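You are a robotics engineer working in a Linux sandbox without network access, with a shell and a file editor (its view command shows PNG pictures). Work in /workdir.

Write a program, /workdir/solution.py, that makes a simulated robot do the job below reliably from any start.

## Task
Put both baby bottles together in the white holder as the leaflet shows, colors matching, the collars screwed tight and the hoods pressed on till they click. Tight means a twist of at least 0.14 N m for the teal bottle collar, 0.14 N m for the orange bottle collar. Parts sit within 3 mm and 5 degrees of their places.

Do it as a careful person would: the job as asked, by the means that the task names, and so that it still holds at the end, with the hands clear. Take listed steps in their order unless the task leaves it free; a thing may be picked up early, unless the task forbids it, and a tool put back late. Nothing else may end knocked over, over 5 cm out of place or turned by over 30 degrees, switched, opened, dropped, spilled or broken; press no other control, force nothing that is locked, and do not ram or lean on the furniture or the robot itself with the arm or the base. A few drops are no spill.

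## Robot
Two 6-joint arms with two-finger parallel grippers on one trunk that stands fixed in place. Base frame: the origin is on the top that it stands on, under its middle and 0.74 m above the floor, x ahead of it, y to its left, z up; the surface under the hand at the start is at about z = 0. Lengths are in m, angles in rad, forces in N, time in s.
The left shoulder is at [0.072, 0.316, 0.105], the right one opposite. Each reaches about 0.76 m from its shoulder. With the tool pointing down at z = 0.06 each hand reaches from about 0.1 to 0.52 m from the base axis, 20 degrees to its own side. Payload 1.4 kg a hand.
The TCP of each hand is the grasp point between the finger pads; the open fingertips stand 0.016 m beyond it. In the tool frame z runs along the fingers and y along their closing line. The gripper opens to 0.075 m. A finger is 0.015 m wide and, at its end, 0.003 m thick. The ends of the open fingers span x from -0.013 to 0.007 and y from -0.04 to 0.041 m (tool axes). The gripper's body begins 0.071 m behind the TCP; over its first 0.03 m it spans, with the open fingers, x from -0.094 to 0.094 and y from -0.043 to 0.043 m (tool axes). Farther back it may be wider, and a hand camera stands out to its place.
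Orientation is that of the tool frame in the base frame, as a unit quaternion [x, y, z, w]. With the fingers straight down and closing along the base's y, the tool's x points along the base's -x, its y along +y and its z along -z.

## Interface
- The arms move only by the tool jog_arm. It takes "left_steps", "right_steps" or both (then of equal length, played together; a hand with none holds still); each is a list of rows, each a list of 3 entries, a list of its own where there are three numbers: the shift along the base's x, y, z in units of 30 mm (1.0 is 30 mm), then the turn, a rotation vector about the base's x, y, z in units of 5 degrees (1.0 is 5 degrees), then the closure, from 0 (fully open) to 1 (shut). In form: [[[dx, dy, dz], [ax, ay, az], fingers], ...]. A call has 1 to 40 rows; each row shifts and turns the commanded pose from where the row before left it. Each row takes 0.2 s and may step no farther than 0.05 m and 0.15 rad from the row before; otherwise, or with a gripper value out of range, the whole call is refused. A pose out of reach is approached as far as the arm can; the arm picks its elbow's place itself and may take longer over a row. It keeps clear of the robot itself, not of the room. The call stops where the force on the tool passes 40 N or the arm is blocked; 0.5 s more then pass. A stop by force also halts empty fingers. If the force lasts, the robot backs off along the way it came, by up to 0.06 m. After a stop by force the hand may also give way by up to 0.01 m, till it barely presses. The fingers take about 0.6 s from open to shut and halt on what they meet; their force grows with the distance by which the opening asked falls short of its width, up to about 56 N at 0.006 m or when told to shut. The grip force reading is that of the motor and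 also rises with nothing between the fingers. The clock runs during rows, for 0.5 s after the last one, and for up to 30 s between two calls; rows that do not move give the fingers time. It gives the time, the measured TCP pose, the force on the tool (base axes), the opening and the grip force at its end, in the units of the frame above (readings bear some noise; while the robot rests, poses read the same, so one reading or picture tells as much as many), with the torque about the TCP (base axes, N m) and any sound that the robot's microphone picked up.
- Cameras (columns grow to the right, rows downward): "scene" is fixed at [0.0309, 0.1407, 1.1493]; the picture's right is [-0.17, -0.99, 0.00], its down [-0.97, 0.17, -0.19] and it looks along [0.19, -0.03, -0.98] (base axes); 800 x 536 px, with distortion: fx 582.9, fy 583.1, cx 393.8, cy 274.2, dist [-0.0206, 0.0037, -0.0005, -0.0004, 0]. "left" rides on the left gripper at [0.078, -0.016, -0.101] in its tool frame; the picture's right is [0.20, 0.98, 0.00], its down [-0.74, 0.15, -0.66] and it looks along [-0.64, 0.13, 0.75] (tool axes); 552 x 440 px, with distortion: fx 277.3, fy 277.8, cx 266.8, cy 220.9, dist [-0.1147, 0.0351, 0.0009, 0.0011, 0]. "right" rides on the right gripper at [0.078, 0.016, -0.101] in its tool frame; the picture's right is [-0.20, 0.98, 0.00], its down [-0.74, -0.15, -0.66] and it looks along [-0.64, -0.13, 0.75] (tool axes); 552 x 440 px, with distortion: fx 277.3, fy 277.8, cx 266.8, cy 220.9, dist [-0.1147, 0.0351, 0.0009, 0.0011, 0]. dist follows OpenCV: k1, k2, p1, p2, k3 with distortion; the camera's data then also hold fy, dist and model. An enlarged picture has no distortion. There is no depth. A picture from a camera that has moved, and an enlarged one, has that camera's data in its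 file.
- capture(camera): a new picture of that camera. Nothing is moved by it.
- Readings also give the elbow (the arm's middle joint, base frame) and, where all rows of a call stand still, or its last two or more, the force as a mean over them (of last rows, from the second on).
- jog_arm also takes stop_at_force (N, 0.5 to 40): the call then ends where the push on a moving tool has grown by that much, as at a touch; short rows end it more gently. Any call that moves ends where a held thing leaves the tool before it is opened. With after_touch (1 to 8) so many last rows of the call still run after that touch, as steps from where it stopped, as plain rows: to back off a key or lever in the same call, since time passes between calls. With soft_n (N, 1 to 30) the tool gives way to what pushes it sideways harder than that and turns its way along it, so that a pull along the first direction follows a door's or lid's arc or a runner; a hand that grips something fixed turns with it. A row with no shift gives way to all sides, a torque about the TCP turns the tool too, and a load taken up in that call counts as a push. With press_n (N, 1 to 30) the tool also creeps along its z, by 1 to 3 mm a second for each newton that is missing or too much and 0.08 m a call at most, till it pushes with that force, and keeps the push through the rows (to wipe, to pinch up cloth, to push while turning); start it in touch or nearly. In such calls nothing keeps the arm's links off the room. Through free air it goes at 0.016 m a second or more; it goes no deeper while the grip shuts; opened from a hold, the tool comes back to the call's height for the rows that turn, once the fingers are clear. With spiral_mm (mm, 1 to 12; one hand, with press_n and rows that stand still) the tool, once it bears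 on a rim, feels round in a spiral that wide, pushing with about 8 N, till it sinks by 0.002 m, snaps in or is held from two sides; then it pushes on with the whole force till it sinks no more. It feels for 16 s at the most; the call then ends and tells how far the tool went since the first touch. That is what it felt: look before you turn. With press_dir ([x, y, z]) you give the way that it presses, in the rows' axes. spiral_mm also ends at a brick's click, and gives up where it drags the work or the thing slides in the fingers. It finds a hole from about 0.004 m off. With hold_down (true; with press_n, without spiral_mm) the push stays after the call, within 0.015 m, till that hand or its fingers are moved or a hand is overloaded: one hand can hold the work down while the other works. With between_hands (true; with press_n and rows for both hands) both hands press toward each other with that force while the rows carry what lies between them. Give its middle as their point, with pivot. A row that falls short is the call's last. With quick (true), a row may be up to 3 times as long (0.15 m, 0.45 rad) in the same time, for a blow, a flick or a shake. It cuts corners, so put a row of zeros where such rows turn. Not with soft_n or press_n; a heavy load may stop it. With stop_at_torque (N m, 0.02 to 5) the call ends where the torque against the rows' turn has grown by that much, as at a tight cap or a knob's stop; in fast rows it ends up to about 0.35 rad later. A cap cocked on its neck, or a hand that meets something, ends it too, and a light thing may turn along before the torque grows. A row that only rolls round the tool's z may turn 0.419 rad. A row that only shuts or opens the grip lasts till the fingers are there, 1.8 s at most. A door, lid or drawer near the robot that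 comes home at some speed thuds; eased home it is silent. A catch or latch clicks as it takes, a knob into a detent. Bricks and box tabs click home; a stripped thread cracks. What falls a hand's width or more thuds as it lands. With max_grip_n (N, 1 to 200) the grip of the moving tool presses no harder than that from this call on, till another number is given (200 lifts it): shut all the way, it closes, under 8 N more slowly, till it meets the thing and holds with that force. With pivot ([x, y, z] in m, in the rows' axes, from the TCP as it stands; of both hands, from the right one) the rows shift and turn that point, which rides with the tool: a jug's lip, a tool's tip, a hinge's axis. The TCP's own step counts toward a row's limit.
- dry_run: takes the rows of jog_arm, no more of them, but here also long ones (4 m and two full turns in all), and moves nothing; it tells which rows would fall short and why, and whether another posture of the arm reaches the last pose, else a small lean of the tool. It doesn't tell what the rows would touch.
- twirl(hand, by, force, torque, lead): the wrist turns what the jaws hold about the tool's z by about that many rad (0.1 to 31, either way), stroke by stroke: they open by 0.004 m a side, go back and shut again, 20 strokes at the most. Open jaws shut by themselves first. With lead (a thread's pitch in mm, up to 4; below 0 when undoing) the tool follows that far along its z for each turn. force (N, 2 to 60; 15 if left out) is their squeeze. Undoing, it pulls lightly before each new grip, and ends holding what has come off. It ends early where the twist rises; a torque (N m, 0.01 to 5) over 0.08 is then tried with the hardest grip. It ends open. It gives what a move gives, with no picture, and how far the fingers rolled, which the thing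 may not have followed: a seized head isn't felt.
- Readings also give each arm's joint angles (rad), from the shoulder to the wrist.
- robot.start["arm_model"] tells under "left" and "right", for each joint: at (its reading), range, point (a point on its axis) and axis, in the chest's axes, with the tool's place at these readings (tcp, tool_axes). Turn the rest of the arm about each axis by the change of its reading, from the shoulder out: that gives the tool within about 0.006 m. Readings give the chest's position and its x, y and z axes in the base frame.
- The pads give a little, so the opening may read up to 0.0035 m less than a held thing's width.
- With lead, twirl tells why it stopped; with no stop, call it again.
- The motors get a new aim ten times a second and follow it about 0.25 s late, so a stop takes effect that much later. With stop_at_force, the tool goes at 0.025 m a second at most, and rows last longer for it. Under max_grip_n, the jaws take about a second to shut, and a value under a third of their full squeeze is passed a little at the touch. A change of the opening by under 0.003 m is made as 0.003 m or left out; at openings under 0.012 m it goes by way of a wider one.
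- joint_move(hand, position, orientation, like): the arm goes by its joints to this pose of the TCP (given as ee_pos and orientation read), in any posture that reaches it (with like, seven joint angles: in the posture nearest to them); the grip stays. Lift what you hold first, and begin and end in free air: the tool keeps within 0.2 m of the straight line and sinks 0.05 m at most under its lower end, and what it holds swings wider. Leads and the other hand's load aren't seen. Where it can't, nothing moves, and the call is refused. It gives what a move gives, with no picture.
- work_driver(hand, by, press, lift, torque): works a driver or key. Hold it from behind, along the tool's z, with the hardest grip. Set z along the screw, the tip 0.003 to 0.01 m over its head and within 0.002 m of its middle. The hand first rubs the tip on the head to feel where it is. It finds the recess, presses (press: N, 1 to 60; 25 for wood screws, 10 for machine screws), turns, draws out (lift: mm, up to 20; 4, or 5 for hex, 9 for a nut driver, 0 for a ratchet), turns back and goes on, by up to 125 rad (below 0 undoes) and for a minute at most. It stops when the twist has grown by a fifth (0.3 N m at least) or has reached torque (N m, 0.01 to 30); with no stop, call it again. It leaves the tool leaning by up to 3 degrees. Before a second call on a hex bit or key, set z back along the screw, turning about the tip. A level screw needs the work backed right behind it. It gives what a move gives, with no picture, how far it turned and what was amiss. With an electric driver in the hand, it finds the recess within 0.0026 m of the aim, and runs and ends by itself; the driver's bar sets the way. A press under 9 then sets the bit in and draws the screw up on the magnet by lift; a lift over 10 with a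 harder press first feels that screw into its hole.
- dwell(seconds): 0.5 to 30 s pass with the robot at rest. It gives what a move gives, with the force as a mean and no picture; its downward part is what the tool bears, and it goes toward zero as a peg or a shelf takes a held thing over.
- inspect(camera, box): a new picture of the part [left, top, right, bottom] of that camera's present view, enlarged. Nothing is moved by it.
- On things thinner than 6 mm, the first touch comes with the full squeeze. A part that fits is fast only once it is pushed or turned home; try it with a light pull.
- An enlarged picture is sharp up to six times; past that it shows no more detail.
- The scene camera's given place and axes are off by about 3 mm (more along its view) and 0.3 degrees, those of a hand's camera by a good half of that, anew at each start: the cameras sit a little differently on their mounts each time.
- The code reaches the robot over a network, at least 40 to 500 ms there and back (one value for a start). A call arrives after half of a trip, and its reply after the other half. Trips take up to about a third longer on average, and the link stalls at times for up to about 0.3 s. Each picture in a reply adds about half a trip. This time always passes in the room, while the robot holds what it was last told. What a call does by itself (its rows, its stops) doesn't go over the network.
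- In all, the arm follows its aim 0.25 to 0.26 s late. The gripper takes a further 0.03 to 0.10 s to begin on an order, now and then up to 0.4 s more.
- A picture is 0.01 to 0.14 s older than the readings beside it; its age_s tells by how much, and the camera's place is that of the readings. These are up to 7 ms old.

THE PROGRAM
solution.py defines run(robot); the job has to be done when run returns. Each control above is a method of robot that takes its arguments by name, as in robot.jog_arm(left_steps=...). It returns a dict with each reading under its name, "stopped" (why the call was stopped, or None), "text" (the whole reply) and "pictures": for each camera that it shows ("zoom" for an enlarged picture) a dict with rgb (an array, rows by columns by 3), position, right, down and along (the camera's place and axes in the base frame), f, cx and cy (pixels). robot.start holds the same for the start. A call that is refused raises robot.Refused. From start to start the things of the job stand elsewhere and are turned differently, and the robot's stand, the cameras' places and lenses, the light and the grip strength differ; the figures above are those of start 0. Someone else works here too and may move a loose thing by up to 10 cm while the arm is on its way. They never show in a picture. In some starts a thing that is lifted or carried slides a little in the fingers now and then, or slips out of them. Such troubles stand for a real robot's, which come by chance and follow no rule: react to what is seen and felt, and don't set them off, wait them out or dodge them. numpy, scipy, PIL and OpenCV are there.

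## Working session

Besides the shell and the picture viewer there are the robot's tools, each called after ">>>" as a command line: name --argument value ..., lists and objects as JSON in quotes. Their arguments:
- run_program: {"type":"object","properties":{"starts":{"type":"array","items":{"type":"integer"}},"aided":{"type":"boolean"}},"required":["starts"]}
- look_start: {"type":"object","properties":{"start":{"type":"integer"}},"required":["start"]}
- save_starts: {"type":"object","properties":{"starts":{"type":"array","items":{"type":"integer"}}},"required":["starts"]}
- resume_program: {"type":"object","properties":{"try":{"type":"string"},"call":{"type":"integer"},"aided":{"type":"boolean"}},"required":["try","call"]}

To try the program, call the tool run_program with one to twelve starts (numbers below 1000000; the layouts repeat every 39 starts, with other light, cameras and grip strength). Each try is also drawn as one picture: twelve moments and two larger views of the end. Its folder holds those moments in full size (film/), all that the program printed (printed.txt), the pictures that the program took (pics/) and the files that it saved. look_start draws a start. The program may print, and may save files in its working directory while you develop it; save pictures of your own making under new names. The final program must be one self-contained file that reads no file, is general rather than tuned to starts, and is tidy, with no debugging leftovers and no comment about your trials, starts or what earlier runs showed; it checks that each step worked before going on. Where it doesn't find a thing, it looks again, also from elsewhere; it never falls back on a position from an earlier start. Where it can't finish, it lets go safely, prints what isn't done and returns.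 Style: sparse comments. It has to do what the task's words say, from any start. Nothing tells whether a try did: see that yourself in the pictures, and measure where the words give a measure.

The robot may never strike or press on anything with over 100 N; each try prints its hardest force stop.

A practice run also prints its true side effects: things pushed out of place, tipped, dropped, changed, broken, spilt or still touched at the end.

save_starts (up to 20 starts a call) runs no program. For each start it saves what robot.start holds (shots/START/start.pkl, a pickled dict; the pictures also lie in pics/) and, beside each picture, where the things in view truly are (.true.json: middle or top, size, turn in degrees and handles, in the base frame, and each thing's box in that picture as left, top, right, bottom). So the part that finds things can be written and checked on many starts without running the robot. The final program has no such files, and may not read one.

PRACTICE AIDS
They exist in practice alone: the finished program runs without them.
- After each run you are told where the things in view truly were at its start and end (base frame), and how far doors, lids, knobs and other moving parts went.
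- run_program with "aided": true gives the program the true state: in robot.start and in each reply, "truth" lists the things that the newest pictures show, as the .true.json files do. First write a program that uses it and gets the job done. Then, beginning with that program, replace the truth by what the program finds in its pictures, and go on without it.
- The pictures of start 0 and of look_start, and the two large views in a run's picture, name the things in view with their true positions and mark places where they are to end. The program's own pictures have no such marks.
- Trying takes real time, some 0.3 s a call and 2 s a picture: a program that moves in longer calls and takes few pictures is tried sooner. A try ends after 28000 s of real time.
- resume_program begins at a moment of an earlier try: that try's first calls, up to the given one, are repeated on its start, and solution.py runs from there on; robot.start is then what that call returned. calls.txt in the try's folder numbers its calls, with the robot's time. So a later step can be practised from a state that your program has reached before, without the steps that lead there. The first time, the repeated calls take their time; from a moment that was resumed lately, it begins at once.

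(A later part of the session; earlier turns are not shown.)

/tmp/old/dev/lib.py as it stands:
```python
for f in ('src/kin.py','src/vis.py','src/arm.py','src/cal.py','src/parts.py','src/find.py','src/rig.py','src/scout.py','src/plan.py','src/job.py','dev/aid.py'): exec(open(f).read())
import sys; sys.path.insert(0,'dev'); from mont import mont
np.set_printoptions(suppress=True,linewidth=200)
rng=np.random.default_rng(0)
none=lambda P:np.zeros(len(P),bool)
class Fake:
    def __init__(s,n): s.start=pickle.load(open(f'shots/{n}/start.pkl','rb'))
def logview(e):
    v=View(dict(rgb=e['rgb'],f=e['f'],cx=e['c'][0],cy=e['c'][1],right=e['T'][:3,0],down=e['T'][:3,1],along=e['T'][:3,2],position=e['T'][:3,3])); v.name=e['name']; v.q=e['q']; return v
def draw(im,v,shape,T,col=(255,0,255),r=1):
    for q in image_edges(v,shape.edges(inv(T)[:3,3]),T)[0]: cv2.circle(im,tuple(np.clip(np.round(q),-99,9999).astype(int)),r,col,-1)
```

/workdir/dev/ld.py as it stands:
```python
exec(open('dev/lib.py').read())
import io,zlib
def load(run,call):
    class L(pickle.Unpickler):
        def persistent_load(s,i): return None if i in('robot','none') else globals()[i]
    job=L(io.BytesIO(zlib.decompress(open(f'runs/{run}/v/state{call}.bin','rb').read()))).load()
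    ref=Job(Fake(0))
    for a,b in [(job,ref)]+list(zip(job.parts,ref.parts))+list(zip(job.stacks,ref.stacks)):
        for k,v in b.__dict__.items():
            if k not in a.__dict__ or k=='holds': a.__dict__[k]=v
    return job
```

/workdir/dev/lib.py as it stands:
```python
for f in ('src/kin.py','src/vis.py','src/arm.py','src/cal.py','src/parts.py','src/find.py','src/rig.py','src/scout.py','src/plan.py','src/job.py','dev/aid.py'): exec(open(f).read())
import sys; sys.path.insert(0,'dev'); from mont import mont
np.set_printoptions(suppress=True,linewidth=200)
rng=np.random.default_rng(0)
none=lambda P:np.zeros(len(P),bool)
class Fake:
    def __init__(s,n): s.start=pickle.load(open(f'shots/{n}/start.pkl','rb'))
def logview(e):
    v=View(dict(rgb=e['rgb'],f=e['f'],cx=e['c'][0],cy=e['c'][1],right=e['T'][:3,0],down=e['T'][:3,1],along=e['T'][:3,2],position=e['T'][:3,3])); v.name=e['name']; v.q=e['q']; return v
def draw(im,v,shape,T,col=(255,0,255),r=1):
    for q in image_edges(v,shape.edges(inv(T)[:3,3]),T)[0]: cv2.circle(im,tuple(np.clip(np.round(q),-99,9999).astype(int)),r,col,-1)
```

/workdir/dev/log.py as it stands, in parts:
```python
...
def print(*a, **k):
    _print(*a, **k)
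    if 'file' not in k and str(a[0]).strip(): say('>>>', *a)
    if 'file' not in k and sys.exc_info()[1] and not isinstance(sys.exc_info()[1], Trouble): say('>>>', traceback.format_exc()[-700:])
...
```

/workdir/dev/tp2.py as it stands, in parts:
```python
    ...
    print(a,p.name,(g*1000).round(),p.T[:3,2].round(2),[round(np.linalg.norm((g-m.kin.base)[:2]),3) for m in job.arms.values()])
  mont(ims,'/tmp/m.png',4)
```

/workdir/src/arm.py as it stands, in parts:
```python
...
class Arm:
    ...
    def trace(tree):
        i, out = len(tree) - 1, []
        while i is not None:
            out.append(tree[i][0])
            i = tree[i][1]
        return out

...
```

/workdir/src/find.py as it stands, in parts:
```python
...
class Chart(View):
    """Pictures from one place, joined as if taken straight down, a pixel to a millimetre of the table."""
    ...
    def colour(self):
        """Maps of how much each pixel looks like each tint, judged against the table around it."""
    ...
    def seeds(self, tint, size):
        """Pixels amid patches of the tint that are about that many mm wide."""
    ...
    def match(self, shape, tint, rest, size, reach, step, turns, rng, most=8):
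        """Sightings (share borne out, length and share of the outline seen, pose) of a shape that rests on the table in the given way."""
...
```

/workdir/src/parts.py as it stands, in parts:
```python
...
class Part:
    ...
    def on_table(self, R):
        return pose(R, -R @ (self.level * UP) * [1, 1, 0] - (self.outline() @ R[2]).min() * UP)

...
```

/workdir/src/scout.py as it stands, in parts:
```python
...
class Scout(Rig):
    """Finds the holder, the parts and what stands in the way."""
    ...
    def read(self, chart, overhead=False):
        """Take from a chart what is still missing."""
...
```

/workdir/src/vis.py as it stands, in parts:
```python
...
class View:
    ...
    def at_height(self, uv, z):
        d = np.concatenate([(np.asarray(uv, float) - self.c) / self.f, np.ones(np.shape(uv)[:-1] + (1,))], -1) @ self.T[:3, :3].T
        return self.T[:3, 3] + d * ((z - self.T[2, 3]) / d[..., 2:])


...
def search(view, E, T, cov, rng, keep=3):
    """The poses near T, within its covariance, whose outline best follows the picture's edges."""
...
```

```bash
cd /workdir && cat > dev/lc.py <<'E'
exec(open('dev/ld.py').read())
def lchart(run,k):
    z=np.load(f'runs/{run}/v/chart{k}.npz'); c=Chart(z['eye']); c.rgb=cv2.imread(f'runs/{run}/v/chart{k}.jpg')[...,::-1].copy()
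    c.known=np.unpackbits(z['known'])[:1900*1000].reshape(1000,1900).astype(bool); c.colour(); return c
E
cat > dev/th.py <<'E'
exec(open('dev/lc.py').read())
for run,k in (('033_start106',4),('033_start106',6),('033_start106',22),('033_start108',4)):
    c=lchart(run,k); shape,tint,size,reach,step,turns=Scout.FURNITURE['holder']
    print(run,k,'eye',c.T[:3,3].round(2),'seeds',[(p[:2]*1000).round() for p in c.at_height(c.seeds(tint,size),0.032) if c.on_table(p)])
    for most,reach in ((3,50),(8,50),(8,70)):
        t=time.time(); print(most,reach,[(round(s,2),round(l),round(v,2),(T[:2,3]*1000).round(),round(np.degrees(np.arctan2(T[1,0],T[0,0])))) for s,l,v,T in c.match(shape,tint,np.eye(4),size,reach,step,np.radians(turns),rng,most)],'%.1fs'%(time.time()-t))
for n in (106,108): print(load('033_start%d'%n,2).lens['scene'].T[:3,3])
E
OMP_NUM_THREADS=1 python dev/th.py
```

```text
033_start106 4 eye [0.26 0.17 0.34] seeds [array([275.,  89.]), array([500., 147.])]
3 50 [(np.float64(0.56), 284, np.float64(0.92), array([280.,  86.]), -92)] 1.0s
8 50 [(np.float64(0.55), 284, np.float64(0.92), array([280.,  86.]), -92)] 1.0s
8 70 [(np.float64(0.56), 284, np.float64(0.92), array([280.,  86.]), -92), (np.float64(0.29), 218, np.float64(0.83), array([555., 134.]), 82)] 1.8s
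033_start106 6 eye [ 0.26 -0.14  0.37] seeds [array([301.,  -5.]), array([513., -92.])]
3 50 [] 0.9s
8 50 [] 0.9s
8 70 [] 1.5s
033_start106 22 eye [0.29 0.12 0.34] seeds [array([506.,  37.]), array([506., 149.]), array([278.,  70.]), array([ 86., 135.])]
3 50 [(np.float64(0.77), 279, np.float64(0.91), array([280.,  83.]), -91), (np.float64(0.12), 194, np.float64(0.8), array([481.,  10.]), -164)] 1.5s
8 50 [(np.float64(0.77), 279, np.float64(0.91), array([280.,  83.]), -91), (np.float64(0.21), 224, np.float64(0.92), array([118.,  99.]), 136), (np.float64(0.13), 215, np.float64(0.89), array([470.,   8.]), -169)] 2.0s
8 70 [(np.float64(0.75), 280, np.float64(0.92), array([280.,  83.]), -91), (np.float64(0.21), 224, np.float64(0.92), array([117.,  99.]), 136), (np.float64(0.13), 198, np.float64(0.81), array([480.,  10.]), -163)] 3.3s
033_start108 4 eye [0.02 0.11 0.33] seeds [array([150., -69.]), array([161.,  68.]), array([125., 213.])]
3 50 [(np.float64(0.64), 192, np.float64(0.78), array([110., -38.]), -23), (np.float64(0.3), 179, np.float64(0.62), array([154.,  62.]), 155)] 1.5s
8 50 [(np.float64(0.64), 192, np.float64(0.78), array([110., -38.]), -23), (np.float64(0.3), 179, np.float64(0.62), array([154.,  62.]), 155)] 1.4s
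8 70 [(np.float64(0.97), 167, np.float64(0.62), array([177.,  -8.]), -114), (np.float64(0.3), 179, np.float64(0.62), array([154.,  62.]), 155)] 2.5s
[-0.0928 -0.5052  0.7808]
[-0.3235 -0.8798  1.3559]
```

```bash
cd /workdir && python - <<'E'
import glob,re,numpy as np,collections
D=collections.defaultdict(list)
for f in glob.glob('runs/03[0-3]*/trace.txt'):
    if 'start108' in f: continue
    placed=False
    for l in open(f):
        if ' sits ' in l: placed=True
        m=re.search(r'holder v(\d+) (\w) (\w+)\s+q([\d.]+)/([\d.]+)',l)
        if m and float(m[5])>0.1: D[(m[2]=='s',placed)].append((float(m[4]),float(m[5]),m[3],f.split('/')[1],m[1]))
for k,v in D.items():
    q=np.array([x[0] for x in v]); print('scene' if k[0] else 'hand','stacked' if k[1] else 'bare',len(v),np.percentile(q,[0,1,5,10,25,50]).round(2))
    print('  ',sorted(v)[:8])
E
for d in runs/03[23]*; do echo $d $(grep -c 'read chart' $d/trace.txt) $(grep -m3 'read chart' $d/trace.txt | grep -o 'h[01]\.[0-9]*' | tr '\n' ' ') $(grep -m1 'holder v' $d/trace.txt | cut -c1-70); done
```

```text
scene bare 42 [0.54 0.67 0.96 0.98 1.   1.  ]
   [(0.54, 1.0, 'False', '030_start88', '17'), (0.85, 0.39, 'True', '032_start99', '9'), (0.96, 0.35, 'True', '032_start99', '22'), (0.97, 1.0, 'True', '032_start102', '18'), (0.98, 0.44, 'True', '033_start106', '41'), (0.98, 0.48, 'True', '032_start96', '14'), (0.98, 1.0, 'True', '032_start102', '5'), (0.99, 0.75, 'True', '031_start89', '1')]
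hand bare 364 [0.75 0.81 0.91 0.95 0.98 1.  ]
   [(0.75, 0.81, 'True', '030_start85', '11'), (0.78, 1.0, 'True', '030_start89', '17'), (0.79, 1.0, 'True', '032_start103', '13'), (0.81, 1.0, 'True', '030_start79', '6'), (0.81, 1.0, 'True', '032_start101', '14'), (0.82, 1.0, 'True', '030_start87', '8'), (0.83, 1.0, 'True', '030_start87', '11'), (0.86, 1.0, 'True', '030_start85', '16')]
hand stacked 56 [0.96 0.97 0.98 0.99 1.   1.  ]
   [(0.96, 0.49, 'True', '030_start84', '66'), (0.97, 0.21, 'True', '032_start96', '66'), (0.97, 0.24, 'True', '032_start96', '70'), (0.99, 0.27, 'True', '032_start96', '68'), (0.99, 0.27, 'True', '033_start106', '91'), (0.99, 0.28, 'True', '033_start106', '87'), (0.99, 0.29, 'True', '030_start85', '38'), (0.99, 0.31, 'True', '033_start106', '89')]
scene stacked 103 [0.73 0.73 0.73 0.89 0.97 0.99]
   [(0.73, 0.64, 'True', '030_start88', '73'), (0.73, 0.65, 'True', '030_start88', '132'), (0.73, 0.65, 'True', '030_start88', '149'), (0.73, 0.65, 'True', '030_start88', '166'), (0.73, 0.65, 'True', '030_start88', '183'), (0.73, 0.65, 'True', '030_start88', '200'), (0.73, 0.65, 'True', '030_start88', '98'), (0.74, 0.65, 'True', '030_start88', '115')]
runs/032_start100 9 h0.99 h0.99 h1.00 23 36 holder v9 s True q0.99/0.91 s0 (295,228) err(1,0)
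runs/032_start101 7 h0.99 h0.99 h0.99 28 46 holder v13 s True q1.00/1.00 s1 (238,-58) err(-2,7)
runs/032_start102 2 h0.99 h1.00 10 10 holder v5 s True q0.98/1.00 s0 (204,-28) err(-2,-6)
runs/032_start103 22 h0.99 h1.00 h1.00 10 9 holder v5 s True q1.00/1.00 s1 (359,58) err(-1,-9)
runs/032_start95 5 h0.99 h1.00 h1.00 11 11 holder v5 s True q1.00/1.00 s0 (280,122) err(3,-1)
runs/032_start96 17 30 53 holder v14 s True q0.98/0.48 s6 (319,-89) err(-1,5)
runs/032_start97 5 h0.99 h1.00 h1.00 10 10 holder v5 s True q1.00/1.00 s0 (390,139) err(4,-8)
runs/032_start98 22 35 60 holder v15 s None q0.00/0.00 s0 (297,-210) err(3,6)
runs/032_start99 3 h0.99 h1.00 20 39 holder v9 s True q0.85/0.39 s2 (290,-262) err(10,2)
runs/033_start104 92 h0.99 h1.00 h1.00 10 10 holder v5 s True q1.00/1.00 s1 (313,156) err(-2,-4)
runs/033_start105 32 h0.99 h1.00 h1.00 12 11 holder v5 s True q1.00/1.00 s0 (129,81) err(-7,-2)
runs/033_start106 30 110 230 holder v41 s True q0.98/0.44 s4 (286,78) err(-4,3)
runs/033_start107 2 h0.99 h1.00 10 9 holder v5 s True q1.00/1.00 s4 (299,-8) err(4,-8)
runs/033_start108 4 30 58 holder v14 s True q1.00/0.13 s3 (111,-35) err(-70,-31)
runs/033_start109 7 h0.99 h1.00 h1.00 10 11 holder v5 s True q1.00/1.00 s0 (358,-145) err(2,2)
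runs/033_start110 4 h0.99 h1.00 h1.00 12 19 holder v5 s True q1.00/1.00 s0 (171,34) err(0,5)
runs/033_start111 8 h0.99 h1.00 h1.00 11 10 holder v5 s True q1.00/1.00 s1 (275,-108) err(-6,-0)
runs/033_start112 31 h0.96 h1.00 h1.00 10 9 holder v5 s True q1.00/1.00 s0 (218,-35) err(1,-2)
```

```bash
cd /workdir && ./tr 033_start104 '.' 170 | grep -v -e 'holder v' -e stroke -e ' peer' | awk '!/read chart/ || NR<40' | head -120
```

```text
   2    2 survey
   4    8  overview
   9   10   read chart1 4s l0.96 h0.99 s0.95 others 19 missing: ['short bottle', 'short vent', 'teat', 'orange collar', 'orange hood', 'tall bottle', 'tall vent', 'teat',
  10   10  calibrate L
  29   64   -> Y
  30   68  calibrate R
  48  107   -> Y
  51  115  overview
  65  128   read chart2 16s h1.00 l0.96 s0.96 others 14 missing: ['short bottle', 'tall bottle'] guess: ['short bottle(187,307)', 'short bottle(175,310)', 'short bottle(5
  65  128    + short vent (450,229,14) t78 err(-7,-1,1) T79
  65  128    + teat (268,418,19) t0 err(90,-162,0) T0
  65  128    + orange collar (241,-70,10) t0 err(-8,0,-0) T0
  65  128    + orange hood (408,-30,24) t0 err(-8,-1,-0) T0
  65  128    + tall vent (416,666,13) t83 err(-5,-1,-0) T83
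  65  128    + teat (173,579,19) t0 err(-5,-1,-0) T0
  65  128    + teal collar (161,4,10) t0 err(-5,-0,-0) T0
  65  128    + teal hood (138,-185,24) t0 err(-6,0,-0) T0
  72  157   read chart3 6s h1.00 l0.96 s0.96 others 14 missing: ['short bottle', 'tall bottle'] guess: ['short bottle(187,307)', 'short bottle(175,310)', 'short bottle(52
  77  179   read chart4 2s h1.00 l0.96 s0.96 others 14 missing: ['short bottle', 'tall bottle'] guess: ['short bottle(280,-608)', 'tall bottle(381,-797)']
  78  179   see short bottle v32 r N  q0.36/0.84 q0.29/0.90 (280,-608,45) t0 err(13,-1027,-0) T0
  79  179   see tall bottle v33 r N  q0.24/1.00 q0.28/1.00 (312,-792,28) t90 err(121,-1100,-42) T0
  83  193   read chart5 3s h1.00 l0.96 s0.96 others 14 missing: ['tall bottle'] guess: ['tall bottle(393,298)', 'tall bottle(194,188)']
  83  193    + short bottle (263,418,44) t0 err(-4,-1,-1) T0
  84  193   see tall bottle v35 l N  q0.19/0.98 q0.22/0.93 (191,258,27) t90 err(-0,-50,-43) T0
  85  193   see tall bottle v36 l N  q0.46/1.00 q0.48/1.00 (393,368,29) t90 err(202,60,-41) T0
  89  203   read chart6 1s h1.00 l0.96 s0.96 others 14 missing: ['tall bottle'] guess: []
  93  215   read chart7 1s h1.00 l0.96 s0.96 others 14 missing: ['tall bottle'] guess: []
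  97  226   read chart8 0s h1.00 l0.96 s0.96 others 14 missing: ['tall bottle'] guess: []
 101  238   read chart9 1s h1.00 l0.96 s0.96 others 14 missing: ['tall bottle'] guess: []
 105  250   read chart10 1s h1.00 l0.96 s0.96 others 14 missing: ['tall bottle'] guess: []
 108  255   read chart11 1s h1.00 l0.96 s0.96 others 14 missing: ['tall bottle'] guess: []
 112  266   read chart12 1s h1.00 l0.96 s0.96 others 14 missing: ['tall bottle'] guess: []
 116  276   read chart13 0s h1.00 l0.96 s0.96 others 14 missing: ['tall bottle'] guess: []
 120  288   read chart14 1s h1.00 l0.96 s0.96 others 14 missing: ['tall bottle'] guess: ['tall bottle(342,-764)', 'tall bottle(228,-770)']
 121  288   see tall bottle v46 r N  q0.25/1.00 q0.22/1.00 (227,-700,28) t90 err(36,-1008,-42) T0
 122  288   see tall bottle v47 r N  q0.28/0.96 q0.25/0.97 (274,-747,28) t90 err(83,-1055,-42) T0
 126  299   read chart15 1s h1.00 l0.96 s0.96 others 14 missing: ['tall bottle'] guess: ['tall bottle(392,301)']
 127  299   see tall bottle v49 l N  q0.59/0.83 q0.61/0.84 (392,371,29) t90 err(201,63,-41) T0
 131  310   read chart16 1s h1.00 l0.96 s0.96 others 14 missing: ['tall bottle'] guess: ['tall bottle(640,-508)']
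 132  310   see tall bottle v51 r N  q0.26/1.00 q0.27/1.00 (570,-508,28) t90 err(379,-816,-42) T0
 137  318   see tall bottle v53 r N  q0.30/0.97 q0.36/1.00 (569,-544,28) t90 err(378,-852,-42) T0
 138  318   see tall bottle v54 r N  q0.30/1.00 q0.30/1.00 (520,-564,28) t90 err(329,-872,-42) T0
 147  344   see tall bottle v57 r N  q0.28/1.00 q0.28/1.00 (523,-569,28) t90 err(332,-877,-42) T0
 148  344   see tall bottle v58 r N  q0.28/1.00 q0.30/1.00 (570,-535,28) t90 err(379,-843,-42) T0
 157  372   see tall bottle v61 r N  q0.24/0.96 q0.21/0.97 (232,-664,27) t90 err(41,-972,-43) T0
 170  408 plan short bottle _
 170  408  -> 1.31 L 0.35 None w0.056
 170  408 take L short bottle 0.35
 174  416  see short bottle v66 l Y  q0.70/1.00 q0.71/1.00 (261,417,44) t0 err(-6,-2,-1) T0
 180  423  lower Y (-0.1,-1.2,-1.3) [-0.  3.  1.]
 182  426  shut 54.0
 185  429  see short bottle v68 l N  q0.59/0.90 q0.58/0.90 (259,418,106) t0 err(-6,-1,-2) T0 in(0.1,0.0,1.5) -20
 185  429  see short bottle v68 l Y  q0.57/0.92 q0.57/0.91 (259,418,106) t0 err(-6,-1,-2) T0 in(0.5,0.2,1.7) -20
 185  429 place L short bottle orange-stack
 188  435  see short bottle v69 l Y  q0.70/0.92 q0.70/0.92 (311,211,98) t0 err(-7,-1,-2) T0 in(0.3,0.3,1.8) -20
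 193  439  see short bottle v71 l Y  q0.71/0.91 q0.71/0.91 (310,212,85) t0 err(-6,-0,-1) T1 in(0.1,0.5,1.7) -20
 199  445  lower Y (0.2,-0.1,0.4) [1. 0. 2.]
 201  448 sits L short bottle orange-stack
 203  449  see short bottle v73 l Y  q0.78/0.76 q0.78/0.75 (310,212,51) t0 err(-6,-1,-0) T0
 203  449  -> Y
 203  449 plan tall bottle _
 203  449  -> 1.17 R 0.52 None w0.056
 203  449 take R tall bottle 0.52
 208  458  see tall bottle v74 r N  q0.24/0.84 q0.20/0.88 (302,-736,70) t0 err(111,-1044,0) T0
 208  458 >>> Trouble: the tall bottle is not where it was
 210  461 survey
 214  465  overview
 240  512   see tall bottle v90 r N  q0.29/1.00 q0.31/1.00 (523,-559,28) t90 err(332,-867,-42) T0
 241  512   see tall bottle v91 r N  q0.30/1.00 q0.31/1.00 (566,-512,28) t90 err(375,-820,-42) T0
 246  526   see tall bottle v93 r N  q0.31/1.00 q0.29/1.00 (519,-567,28) t90 err(328,-875,-42) T0
 247  526   see tall bottle v94 r N  q0.31/1.00 q0.62/1.00 (525,-523,70) t0 err(334,-831,0) T0
 251  537   see tall bottle v96 r N  q0.37/0.93 q0.36/0.92 (511,-831,27) t90 err(320,-1139,-43) T0
 252  537   see tall bottle v97 r N  q0.22/1.00 q0.22/1.00 (324,-810,69) t0 err(133,-1118,-1) T0
 266  574   see tall bottle v102 l N  q0.31/0.57 q0.33/0.55 (173,266,28) t90 err(-18,-42,-42) T0
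 303  678   see tall bottle v112 r N  q0.42/0.62 q0.49/0.66 (276,-585,27) t90 err(85,-893,-43) T0
 312  705   see tall bottle v115 r N  q0.29/1.00 q0.30/1.00 (571,-508,28) t90 err(380,-816,-42) T0
 313  705   see tall bottle v116 r N  q0.31/1.00 q0.35/1.00 (524,-517,70) t0 err(333,-825,0) T0
 318  714   see tall bottle v118 r N  q0.28/1.00 q0.29/0.96 (615,-485,28) t90 err(424,-793,-42) T0
 323  721   see tall bottle v120 r N  q0.40/0.64 q0.38/0.64 (564,-512,28) t90 err(373,-820,-42) T0
 332  749   see tall bottle v123 r N  q0.34/0.91 q0.34/0.91 (524,-596,27) t90 err(333,-904,-43) T0
 333  749   see tall bottle v124 r N  q0.48/1.00 q0.54/1.00 (541,-521,70) t1 err(350,-829,0) T0
 342  778   see tall bottle v127 r N  q0.21/0.80 q0.29/0.83 (303,-635,27) t90 err(112,-943,-43) T0
 343  778   see tall bottle v128 r N  q0.40/0.93 q0.43/0.93 (313,-588,28) t90 err(122,-896,-42) T0
 357  808 plan tall bottle _
 357  808  -> 0 None 0.00 None wNone
 357  808 >>> Trouble: no way to get the tall bottle to its place
 359  813 survey
 363  819  overview
 389  866   see tall bottle v148 r N  q0.35/0.94 q0.35/0.91 (518,-567,28) t90 err(327,-875,-42) T0
 390  866   see tall bottle v149 r N  q0.28/1.00 q0.30/1.00 (567,-530,28) t90 err(376,-838,-42) T0
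 394  873   see tall bottle v151 r N  q0.25/1.00 q0.25/1.00 (520,-573,27) t90 err(329,-881,-43) T0
 410  914   see tall bottle v156 r N  q0.31/0.93 q0.30/1.00 (226,-735,27) t90 err(35,-1043,-43) T0
 435  984   see tall bottle v163 r N  q0.32/1.00 q0.37/1.00 (226,-637,27) t90 err(35,-945,-43) T0
 440  992   see tall bottle v165 r N  q0.25/1.00 q0.50/0.94 (229,-673,70) t0 err(38,-981,-0) T0
 441  992   see tall bottle v166 r N  q0.23/1.00 q0.25/1.00 (275,-651,28) t90 err(84,-959,-42) T0
 445 1006   see tall bottle v168 r N  q0.23/1.00 q0.29/1.00 (230,-685,70) t0 err(39,-993,0) T0
 446 1006   see tall bottle v169 r N  q0.19/1.00 q0.46/1.00 (226,-756,69) t0 err(35,-1064,-1) T0
 455 1028   see tall bottle v172 r N  q0.38/0.91 q0.37/0.91 (752,-334,26) t90 err(561,-642,-44) T0
 460 1036   see tall bottle v174 r N  q0.28/0.96 q0.28/0.96 (515,-561,28) t90 err(324,-869,-42) T0
 461 1036   see tall bottle v175 r N  q0.25/0.77 q0.29/0.77 (312,-642,28) t90 err(121,-950,-42) T0
 470 1061   see tall bottle v178 r N  q0.30/0.97 q0.35/0.97 (569,-516,28) t90 err(378,-824,-42) T0
 479 1084   see tall bottle v181 r Y  q0.87/1.00 q0.89/1.00 (275,-600,72) t4 err(84,-908,2) T0
 479 1084 plan tall bottle _
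 479 1084  -> 1.23 R 0.52 None w0.056
 479 1084 take R tall bottle 0.52
 483 1094  see tall bottle v182 r N  q0.25/0.96 q0.31/0.88 (275,-600,72) t4 err(84,-908,2) T0
 483 1094 >>> Trouble: the tall bottle is not where it was
 485 1096 survey
 489 1100  overview
 515 1146   see tall bottle v198 r N  q0.35/1.00 q0.35/1.00 (520,-563,27) t90 err(329,-871,-43) T0
 516 1146   see tall bottle v199 r N  q0.33/1.00 q0.64/1.00 (525,-520,70) t0 err(334,-828,0) T0
 521 1159   see tall bottle v201 r N  q0.18/0.72 q0.32/0.68 (258,-673,70) t0 err(67,-981,-0) T0
 522 1159   see tall bottle v202 r N  q0.21/1.00 q0.24/1.00 (294,-642,28) t90 err(103,-950,-42) T0
 530 1185    + tall bottle (184,311,69) t0 err(-7,3,-1) T0
 530 1185 plan tall bottle _
 530 1185  -> 0.80 L 0.35 None w0.056
 530 1185 take L tall bottle 0.35
 535 1197  see tall bottle v205 l Y  q0.88/0.92 q0.87/0.93 (186,307,70) t0 err(-5,-1,-0) T0
 536 1197 >>> Trouble: a part has been moved
 538 1200 survey
```

```bash
cd /workdir && cat > dev/cm.py <<'E'
import cv2,numpy as np,sys
# cm.py RUN cols w name[:x0,y0,x1,y1] ...
run,cols,w=sys.argv[1],int(sys.argv[2]),int(sys.argv[3]); a=[]
for s in sys.argv[4:]:
    n,_,b=s.partition(':'); r=run
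    if '/' in n: r,n=n.split('/')
    i=cv2.imread(f'runs/{r}/v/'+(n if n[0]=='c' else '%03d'%int(n))+'.jpg')
    if b: x0,y0,x1,y1=map(int,b.split(',')); i=i[y0:y1,x0:x1]
    elif n[0]=='c':
        ys,xs=np.nonzero(i.max(2)>12); i=i[ys.min():ys.max(),xs.min():xs.max()]
    h=w*2//3; k=min(w/i.shape[1],h/i.shape[0]); j=cv2.resize(i,None,fx=k,fy=k,interpolation=cv2.INTER_AREA if k<1 else cv2.INTER_CUBIC)[:h,:w]
    o=np.zeros((h,w,3),np.uint8); o[:j.shape[0],:j.shape[1]]=j; cv2.putText(o,n,(4,14),0,.5,(255,255,0),1); a.append(o)
while len(a)%cols: a.append(0*a[0])
cv2.imwrite('/tmp/m.png',np.vstack([np.hstack(a[i:i+cols]) for i in range(0,len(a),cols)]))
E
python dev/cm.py 033_start104 3 630 chart2 chart3:400,450,1000,950 chart5 35 181 205
```

```text
(no output)
```

View /tmp/m.png

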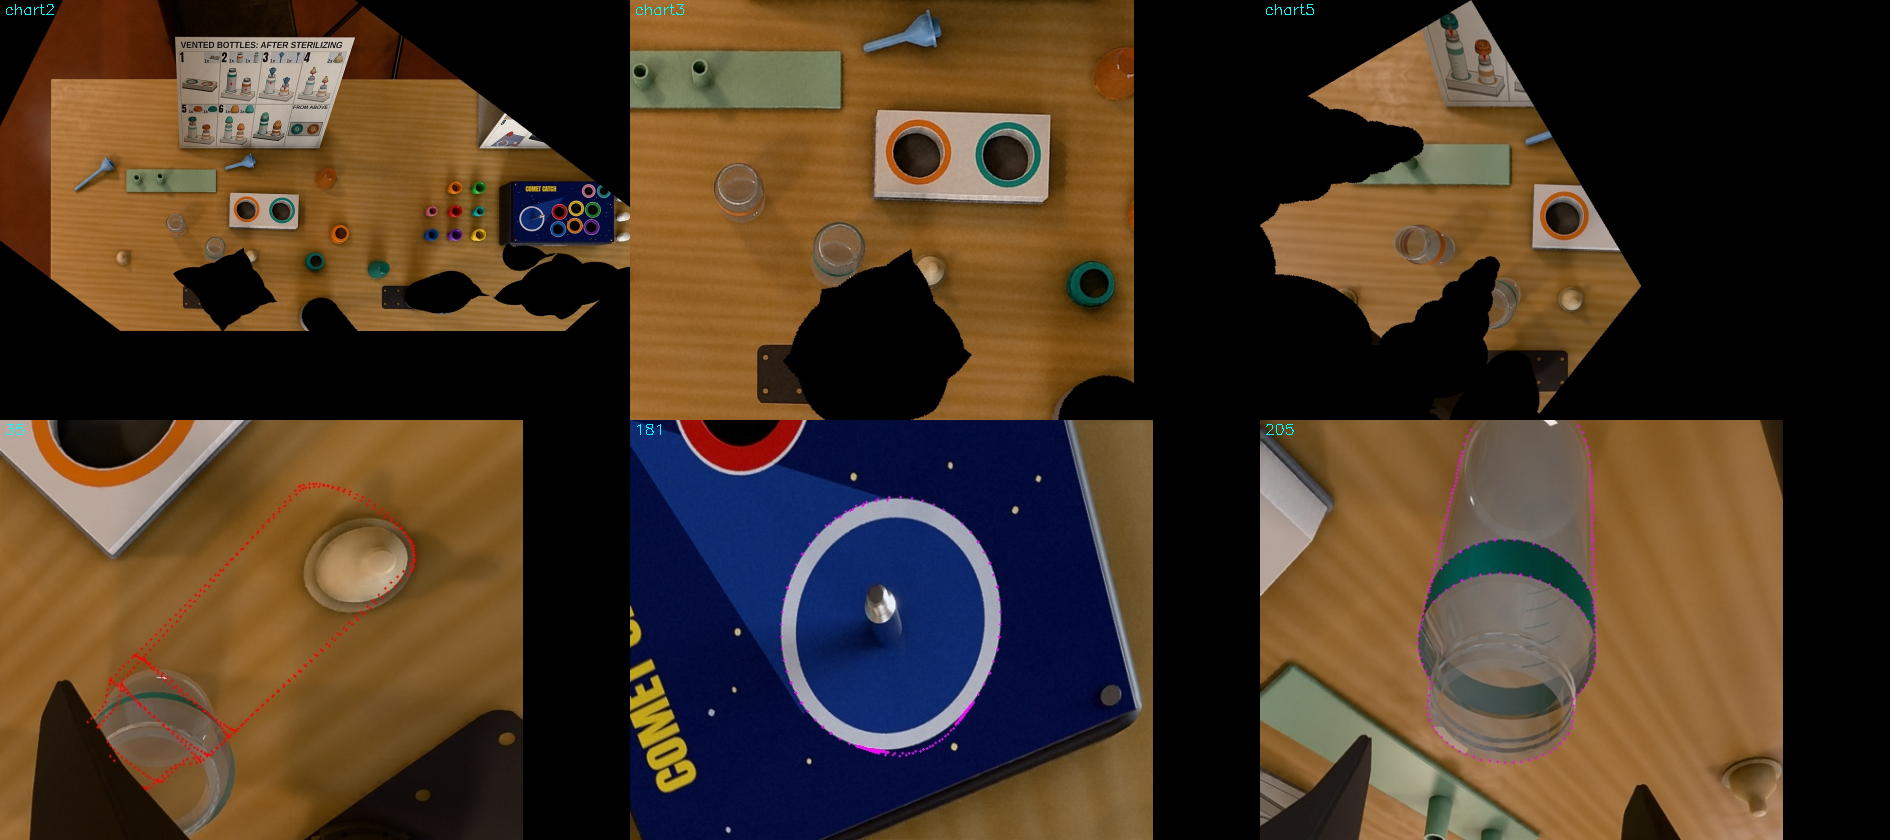

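```bash
cd /workdir && ./tr 033_start105 '.' 190 | grep -v -e 'holder v' -e stroke | awk '{print}' | sed -n '7,75p' | cut -c1-190
```

```text
  51  102   -> Y
  54  110  overview
  68  122   read chart2 17s h1.00 l0.94 s0.89 others 12 missing: [] guess: ['short bottle(511,-605)', 'short vent(408,-782)', 'short vent(312,-475)', 'teat(526,-723)', 'orange collar(397,-50
  68  122    + short bottle (337,48,45) t0 err(2,0,-0) T0
  68  122    + short vent (293,394,13) t78 err(1,-0,0) T79
  68  122    + teat (444,36,19) t0 err(2,1,-0) T0
  68  122    + orange collar (258,-38,10) t0 err(3,-1,-0) T0
  68  122    + orange hood (242,-325,24) t0 err(3,1,-0) T0
  68  122    + tall bottle (290,490,70) t0 err(1,-1,0) T0
  68  122    + tall vent (453,232,13) t83 err(3,-0,-3) T80
  68  122    + teat (448,-39,19) t0 err(2,1,-0) T0
  68  122    + teal collar (412,-206,10) t0 err(2,1,-0) T0
  68  122    + teal hood (366,-95,24) t0 err(2,1,-0) T0
  70  147 plan short bottle _
  70  147  -> 1.31 L 0.35 None w0.056
  70  147 take L short bottle 0.35
  74  153  see short bottle v27 l Y  q0.77/1.00 q0.77/1.00 (337,50,44) t0 err(2,2,-1) T0
  80  160  lower Y (-0.6,0.4,-0.6) [-1.  1.  2.]
  81  162  shut 54.8
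  84  165  see short bottle v29 l Y  q0.79/0.92 q0.79/0.91 (337,50,104) t0 err(3,2,-2) T0 in(-0.4,-0.3,1.4) -20
  84  165 place L short bottle orange-stack
  87  170  see short bottle v30 l Y  q0.76/0.91 q0.76/0.91 (151,32,99) t0 err(3,1,-1) T0 in(-0.4,-0.4,1.5) -20
  92  174  see short bottle v32 l Y  q0.74/0.91 q0.74/0.91 (150,32,85) t0 err(4,0,-1) T0 in(-0.4,-0.4,1.4) -20
 100  181  lower Y (-0.5,0.3,1.7) [-0.  0.  2.]
 102  184 sits L short bottle orange-stack
 104  186  see short bottle v34 l Y  q0.85/0.75 q0.85/0.76 (148,32,51) t0 err(2,0,0) T0
 104  186  -> Y
 104  186 plan tall bottle _
 104  186  -> 1.19 L 0.52 None w0.056
 104  186 take L tall bottle 0.52
 108  193  see tall bottle v35 l N  q0.44/0.79 q0.45/0.78 (290,490,70) t0 err(1,-1,0) T0
 108  193 >>> Trouble: the tall bottle is not where it was
 110  195 survey
 115  200  overview
 128  212   read chart3 3s h1.00 l0.94 s0.89 others 8 missing: ['tall bottle'] guess: ['tall bottle(532,-724)', 'tall bottle(290,490)']
 135  228   read chart4 3s h1.00 l0.94 s0.89 others 8 missing: ['tall bottle'] guess: ['tall bottle(532,-724)', 'tall bottle(290,490)']
 137  239  peer (290,490,0)
 141  247   read chart5 1s h1.00 l0.94 s0.89 others 8 missing: ['tall bottle'] guess: ['tall bottle(288,491)']
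 142  247   see tall bottle v51 l Y  q0.82/0.67 q0.82/0.67 (288,491,71) t0 err(-1,0,1) T0
 142  247 plan tall bottle _
 142  247  -> 1.19 L 0.52 None w0.056
 142  247 take L tall bottle 0.52
 146  256  see tall bottle v52 l N  q0.45/0.79 q0.45/0.79 (288,491,71) t0 err(-1,0,1) T0
 146  256 >>> Trouble: the tall bottle is not where it was
 148  259 survey
 152  262  overview
 163  272   read chart6 3s h1.00 l0.94 s0.89 others 5 missing: ['tall bottle'] guess: ['tall bottle(531,-730)', 'tall bottle(290,490)']
 170  288   read chart7 3s h1.00 l0.94 s0.89 others 5 missing: ['tall bottle'] guess: ['tall bottle(532,-724)', 'tall bottle(290,490)']
 173  300  peer (290,490,0)
 177  308   read chart8 1s h1.00 l0.94 s0.89 others 5 missing: ['tall bottle'] guess: ['tall bottle(288,489)']
 178  308   see tall bottle v68 l Y  q0.84/0.81 q0.61/0.91 (289,490,70) t0 err(-0,-1,0) T0
 178  308 plan tall bottle _
 178  308  -> 1.19 L 0.52 None w0.056
 178  308 take L tall bottle 0.52
 182  316  see tall bottle v69 l N  q0.44/0.80 q0.44/0.80 (289,490,70) t0 err(-0,-1,0) T0
 182  316 >>> Trouble: the tall bottle is not where it was
 184  318 survey
 188  322  overview
 201  334   read chart9 3s h1.00 l0.94 s0.89 others 8 missing: ['tall bottle'] guess: ['tall bottle(531,-730)', 'tall bottle(290,490)']
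 208  350   read chart10 3s h1.00 l0.94 s0.89 others 8 missing: ['tall bottle'] guess: ['tall bottle(531,-730)', 'tall bottle(290,490)']
 210  361  peer (290,490,0)
 214  368   read chart11 1s h1.00 l0.94 s0.89 others 8 missing: ['tall bottle'] guess: ['tall bottle(286,603)']
 215  368   see tall bottle v85 l N  q0.11/1.00 q0.24/1.00 (288,533,27) t90 err(-1,42,-43) T0
 215  368  peer (286,603,0)
 218  373   read chart12 1s h1.00 l0.94 s0.89 others 8 missing: ['tall bottle'] guess: ['tall bottle(232,394)']
 219  373   see tall bottle v87 l N  q0.16/0.76 q0.22/0.76 (268,453,27) t90 err(-21,-38,-43) T0
 219  373  peer (232,394,0)
 223  386   read chart13 1s h1.00 l0.94 s0.89 others 8 missing: ['tall bottle'] guess: []
 223  386  peer (80,330,0)
```

```bash
cd /workdir && ./tr 033_start105 '.' 170 | grep -v -e 'holder v' -e stroke -e 'read chart' -e peer| sed -n '62,90p'; ./tr 033_start105 '.' 170 | grep -B22 -A12 'does not go down'; python dev/cm.py 033_start105 3 630 35 51 chart11
```

```text
 283  552   see tall bottle v109 r N  q0.31/1.00 q0.31/1.00 (538,-653,28) t90 err(249,-1144,-42) T0
 284  552   see tall bottle v110 r N  q0.26/1.00 q0.27/1.00 (587,-607,28) t90 err(298,-1098,-42) T0
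 289  565   see tall bottle v112 r N  q0.33/0.98 q0.34/0.96 (330,-688,27) t90 err(41,-1179,-43) T0
 294  572   see tall bottle v114 r N  q0.33/1.00 q0.34/1.00 (533,-779,29) t90 err(244,-1270,-41) T0
 295  572   see tall bottle v115 r N  q0.15/1.00 q0.27/0.91 (261,-800,27) t90 err(-28,-1291,-43) T0
 303  591   see tall bottle v118 l Y  q0.86/0.72 q0.86/0.71 (289,489,72) t0 err(-0,-2,2) T0
 303  591 plan tall bottle _
 303  591  -> 1.19 L 0.52 None w0.056
 303  591 take L tall bottle 0.52
 308  601  see tall bottle v119 l Y  q0.46/0.79 q0.46/0.79 (289,490,70) t0 err(-0,-1,0) T0
 314  608  lower Y (0.5,-0.6,-0.6) [-0. -0.  0.]
 317  612  shut 51.5
 320  615  see tall bottle v121 l N  q0.50/0.89 q0.50/0.89 (287,491,133) t0 err(-1,-1,0) T1 in(-0.2,0.0,1.9) -30
 320  615  see tall bottle v121 l Y  q0.50/0.89 q0.50/0.89 (288,491,132) t0 err(0,-1,-1) T1 in(-0.3,-0.5,3.1) -30
 320  615 place L tall bottle teal-stack
 323  622  see tall bottle v122 l Y  q0.73/0.90 q0.72/0.90 (129,133,122) t0 err(4,-0,-1) T0 in(-0.7,-0.4,3.8) -30
 328  626  see tall bottle v124 l Y  q0.74/0.90 q0.74/0.90 (127,133,110) t0 err(4,-1,-1) T1 in(-1.1,-0.3,4.1) -29
 334  631  lower Y (0.1,-0.5,-0.3) [ 1. -1.  2.]
 336  634 sits L tall bottle teal-stack
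 338  635  see tall bottle v126 l Y  q0.82/0.79 q0.82/0.79 (125,133,76) t0 err(2,-0,-0) T0
 338  635  -> Y
 338  635 plan short vent _
 338  635  -> 1.26 L 0.70 None w0.042
 338  635 take L short vent 0.70
 342  644  see short vent v127 l Y  q0.92/1.00 (291,395,13) t78 err(-1,1,0) T79
 348  650  lower Y (0.9,-0.0,0.4) [0. 0. 1.]
 349  652  shut 39.4
 352  656  see short vent v129 l Y  q0.85/0.86 q0.86/0.85 (293,395,62) t79 err(1,1,-1) T78 in(0.5,-0.2,5.0) -40
 352  656 place L short vent orange-stack
 591 1042  lower Y (-0.6,0.2,-0.5) [-4.  0. -1.]
 592 1044  shut 54.9
 595 1047  see teal collar v166 r Y  q0.94/0.90 (412,-204,44) t0 err(4,2,-3) T0 in(-1.0,0.1,7.5) -40
 595 1047 place R teal collar teal-stack
 599 1055  see teal collar v167 r Y  q0.97/0.90 (122,133,212) t0 err(0,1,-1) T1 in(-1.3,0.1,7.8) -40
 599 1055  see teal-stack v167 r Y  q0.60/0.61 q0.62/0.61 (122,133,75) t0 err(-1,-0,-1) T0
 603 1059  see teal collar v168 r Y  q0.96/0.85 (123,133,172) t0 err(1,0,-1) T0 in(-1.3,0.1,7.8) -40
 603 1059  see teal-stack v168 r Y  q0.66/0.69 q0.67/0.69 (123,133,75) t0 err(0,-0,-1) T0
 607 1063  lower Y (0.2,4.0,4.1) [2. 3. 2.]
 609 1064  see teal collar v169 r Y  q0.88/0.75 q0.88/0.75 (123,137,154) t1 err(0,1,-2) T2 in(-1.3,0.1,7.8) -40
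 612 1068  see teal collar v170 r Y  q0.96/0.84 (123,129,168) t1 err(2,1,-1) T1 in(-1.3,0.1,7.8) -40
 612 1068  see teal-stack v170 r Y  q0.66/0.64 q0.65/0.65 (124,134,73) t0 err(1,1,-3) T0
 618 1074  lower N (-0.3,-2.6,9.3) [-1. -4. -2.]
 621 1076  see teal collar v171 r Y  q0.89/0.82 q0.89/0.82 (125,136,171) t8 err(1,1,-1) T9 in(-2.2,0.0,8.4) -47
 621 1076  see teal-stack v171 r Y  q0.74/0.72 q0.76/0.72 (124,133,74) t0 err(1,0,-2) T0
 628 1084  lower N (-0.0,0.0,10.3) [-0. -3. -0.]
 631 1086  see teal collar v172 r Y  q0.94/0.83 (123,131,170) t1 err(0,1,-1) T1 in(-2.2,0.0,8.4) -47
 631 1086  see teal-stack v172 r Y  q0.58/0.70 q0.60/0.71 (123,133,75) t0 err(0,0,-1) T0
 638 1092  lower N (0.7,-0.9,10.0) [-1. -3. -1.]
 641 1095  see teal collar v173 r Y  q0.91/0.82 (123,132,170) t1 err(2,1,-1) T2 in(-2.3,0.0,8.5) -47
 641 1095  see teal-stack v173 r Y  q0.66/0.71 q0.67/0.71 (124,133,75) t0 err(1,0,-1) T0
 647 1101  lower N (0.2,-1.5,11.0) [-1. -4. -3.]
 648 1103 >>> Trouble: the teal collar does not go down
 649 1104 set_aside R teal collar
 654 1111  lower Y (-0.4,-0.6,0.5) [0. 0. 1.]
 657 1115 survey
 660 1122  holder v174 s Y  q1.00/0.76 s0 (138,82) err(2,-1)
 661 1122 plan teal collar _
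 661 1122  -> 1.31 R 0.70 None w0.056
 661 1122 take R teal collar 0.70
 665 1131  see teal collar v176 r Y  q0.94/1.00 (249,115,7) t0 err(-0,2,-3) T0
 671 1137  lower Y (-0.3,-0.1,0.3) [-2. -1.  0.]
 672 1140  shut 53.5
 675 1143  see teal collar v178 r Y  q0.95/0.89 (248,114,42) t0 err(1,2,-3) T0 in(-0.5,0.0,7.7) -40
 675 1143 place R teal collar teal-stack
```

View /tmp/m.png

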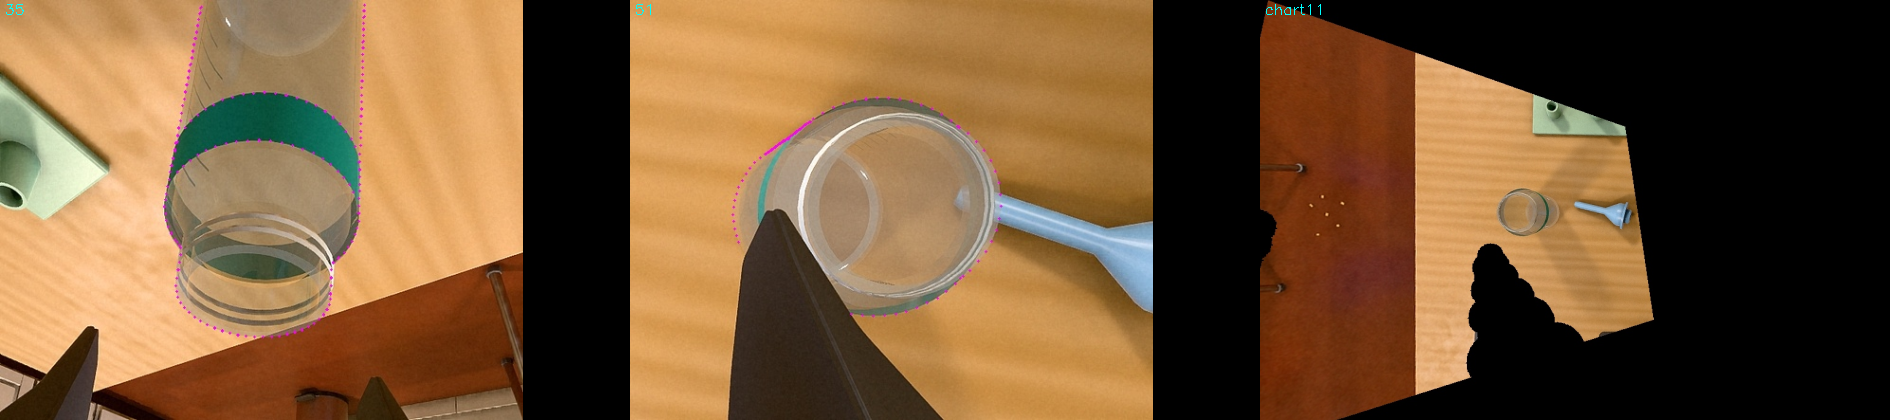

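```bash
cd /workdir && ./tr 033_start105 '.' 170 | grep -A22 '^ 675 1143 place'; python dev/cm.py 033_start105 3 630 168 169 171 172 173 180; cat dev/rp.py dev/qs.py
```

```text
 675 1143 place R teal collar teal-stack
 678 1148  see teal collar v179 r Y  q0.96/0.92 (124,134,208) t3 err(-1,1,-1) T3 in(2.0,0.1,9.9) -37
 678 1148  see teal-stack v179 r Y  q0.62/0.55 q0.65/0.56 (122,133,76) t0 err(-1,-0,0) T0
 682 1153  see teal collar v180 r Y  q0.98/0.87 (122,133,171) t0 err(-0,1,-2) T1 in(2.0,0.1,9.9) -37
 682 1153  see teal-stack v180 r Y  q0.71/0.68 q0.70/0.68 (122,133,75) t0 err(-1,-0,-1) T0
 687 1158  lower N (0.0,-0.4,8.6) [-1. -3.  1.]
 690 1160  see teal collar v181 r Y  q0.97/0.87 (122,131,171) t0 err(-0,2,-2) T1 in(2.0,0.0,9.9) -37
 690 1160  see teal-stack v181 r Y  q0.68/0.67 q0.72/0.67 (122,133,75) t0 err(-1,0,-1) T0
 695 1165  lower Y (-0.5,-0.5,1.2) [-1. -2.  0.]
 697 1166  see teal collar v182 r Y  q0.94/0.73 (122,135,151) t0 err(-1,1,-2) T1 in(2.0,0.1,9.8) -37
 699 1169 sits R teal collar teal-stack
 701 1171  see teal-stack v183 r Y  q0.74/0.42 q0.74/0.42 (124,134,74) t0 err(-0,-0,-2) T0
 701 1171  see teal collar v183 r Y  q0.98/0.86 (124,135,149) t0 err(0,1,-2) T0
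 701 1171  -> Y
 701 1171 screw teal-stack
 701 1171  sweep teal-stack teal collar (124,134,132)
 701 1171   -> L 0.17 [30]
 706 1184  see teal-stack v184 l Y  q0.88/0.88 q0.87/0.88 (126,133,76) t0 err(2,-1,-0) T0
 714 1203  stroke 14 0.04
 721 1221  stroke 14 0.07
 728 1239  stroke 14 -0.02
 735 1256  stroke 14 0.06
 742 1274  stroke 14 0.12
# replay logged fits with the present code
exec(open('/workdir/dev/ds.py').read())
FRESH={p.name:p for s in [Stack('orange',ORANGE,'short',Holder.HOLE,90),Stack('teal',TEAL,'tall',-Holder.HOLE,140)] for p in s.parts}
def scene(e,last):
    job=state(e['run'],e['call']); v=calview(job,e['run'],e['n'],e['cam']); arm=job.arms[e['cam']]
    for p in job.parts: p.__dict__.update({k:getattr(FRESH[p.name],k) for k in ("shape","holds","vague")}); p.use(p.holds[0])
    for a in job.arms.values():
        T=a.kin.fk(v.q if a is arm else HOME); job.now[a.side+'_orientation']=Rot.from_matrix(T[:3,:3]).as_quat(); job.now[a.side+'_ee_pos']=T[:3,3]; a.opening=.075
    part=None
    if last:
        c=[p for p in job.parts if p.name==last['name'] and not p.seated and p.T is not None]
        if c:
            part=min(c,key=lambda p:np.linalg.norm(p.T[:3,3]-last['mid']))
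            if last['grip'] is not None:
                z=np.array([np.sin(last['ang']),0,-np.cos(last['ang'])]); part.T=pose(np.stack([np.cross([0,1,0],z),[0,1,0],z],1),last['grip']-part.level*z); part.hand=arm
                arm.opening={'teat':.029,'hood':.051}.get(part.kind,part.width-.001)
            else: part.T=standing(last['mid']-part.shape.height/2*UP)
    return job,v,arm,part
if __name__=='__main__':
    pat=sys.argv[1]; R=[]; es=list(sees(r'\S+(?: \S+)?',sys.argv[2:]))
    # stacks share a view with the part
    for f in sorted(sum((glob.glob('runs/%s*/trace.txt'%p) for p in sys.argv[2:]),[])):
        run=f.split('/')[1]
        for kind in (r'\S+-stack',r'teat|\w+ \w+'):
            first=None
            for e in sees(kind,[run]):
                if not re.search(pat,e['name']) or e['err'] is None or np.linalg.norm(e['err'])>0.012 or e['cam']=='scene': continue
                if 'stack' in e['name']:
                    last=next((x for x in sees(r'teat|\w+ \w+',[run]) if x['n']==e['n']),None)
                    job,v,arm,part=scene(e,last); body=next(s for s in job.stacks if s.colour in e['name'])
                    if not body.members: continue
                    body.steady(); wide=loose(body.T,5,1,0,1); mid=lambda:carry(next(iter(body.members)).T,[0,0,body.level/2])
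                else:
                    if e['grip'] is None and e['T']>3: continue
                    job,v,arm,body=scene(e,e)
                    if body is None: continue
                    body.cov=body.spread(1.2,.5,1.2,.7,1.5) if body.hand else loose(body.T,3,1,4,.5); wide=body.spread(4,1,4,2,8) if body.hand else loose(body.T,7,4,8,7); mid=lambda:carry(job.where(body),[0,0,body.shape.height/2])
                qs=[]; old=job.fit
                def fit(*a): f=old(*a); qs.append(f.quality); return f
                job.fit=fit; r=job.see(v,body,wide); err=1000*(mid()-(e['mid']-e['err']))
                R.append((max(qs),e['q'])); print(run[-2:],e['n'],e['name'],r,'q %.2f was %.2f'%(max(qs),e['q']),np.round(err),'was',e['err']*1000,np.round(1000*carry(body.T,body.level*UP),1) if body.hand else '')
    print(np.round(np.percentile(R,[0,5,25,50,75],axis=0).T,2))
import re,sys,glob,collections,numpy as np
D=collections.defaultdict(list)
for f in sum((glob.glob('runs/%s*/trace.txt'%p) for p in sys.argv[1:]),[]):
    for l in open(f):
        m=re.search(r'see (.*?) v(\d+) (\w) (\w+) +((?:q[\d./]+ ?)+)',l)
        if m:
            q=max(float(x[1:5]) for x in m[5].split())
            name=m[1] if 'stack' not in m[1] else 'stack'
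            name=re.sub('tall |short ','',name)
            D[name,'hand' if ' in(' in l else 'free'].append(q)
for k in sorted(D): print(k,len(D[k]),np.round(np.percentile(D[k],[0,5,25,50,75]),2))
```

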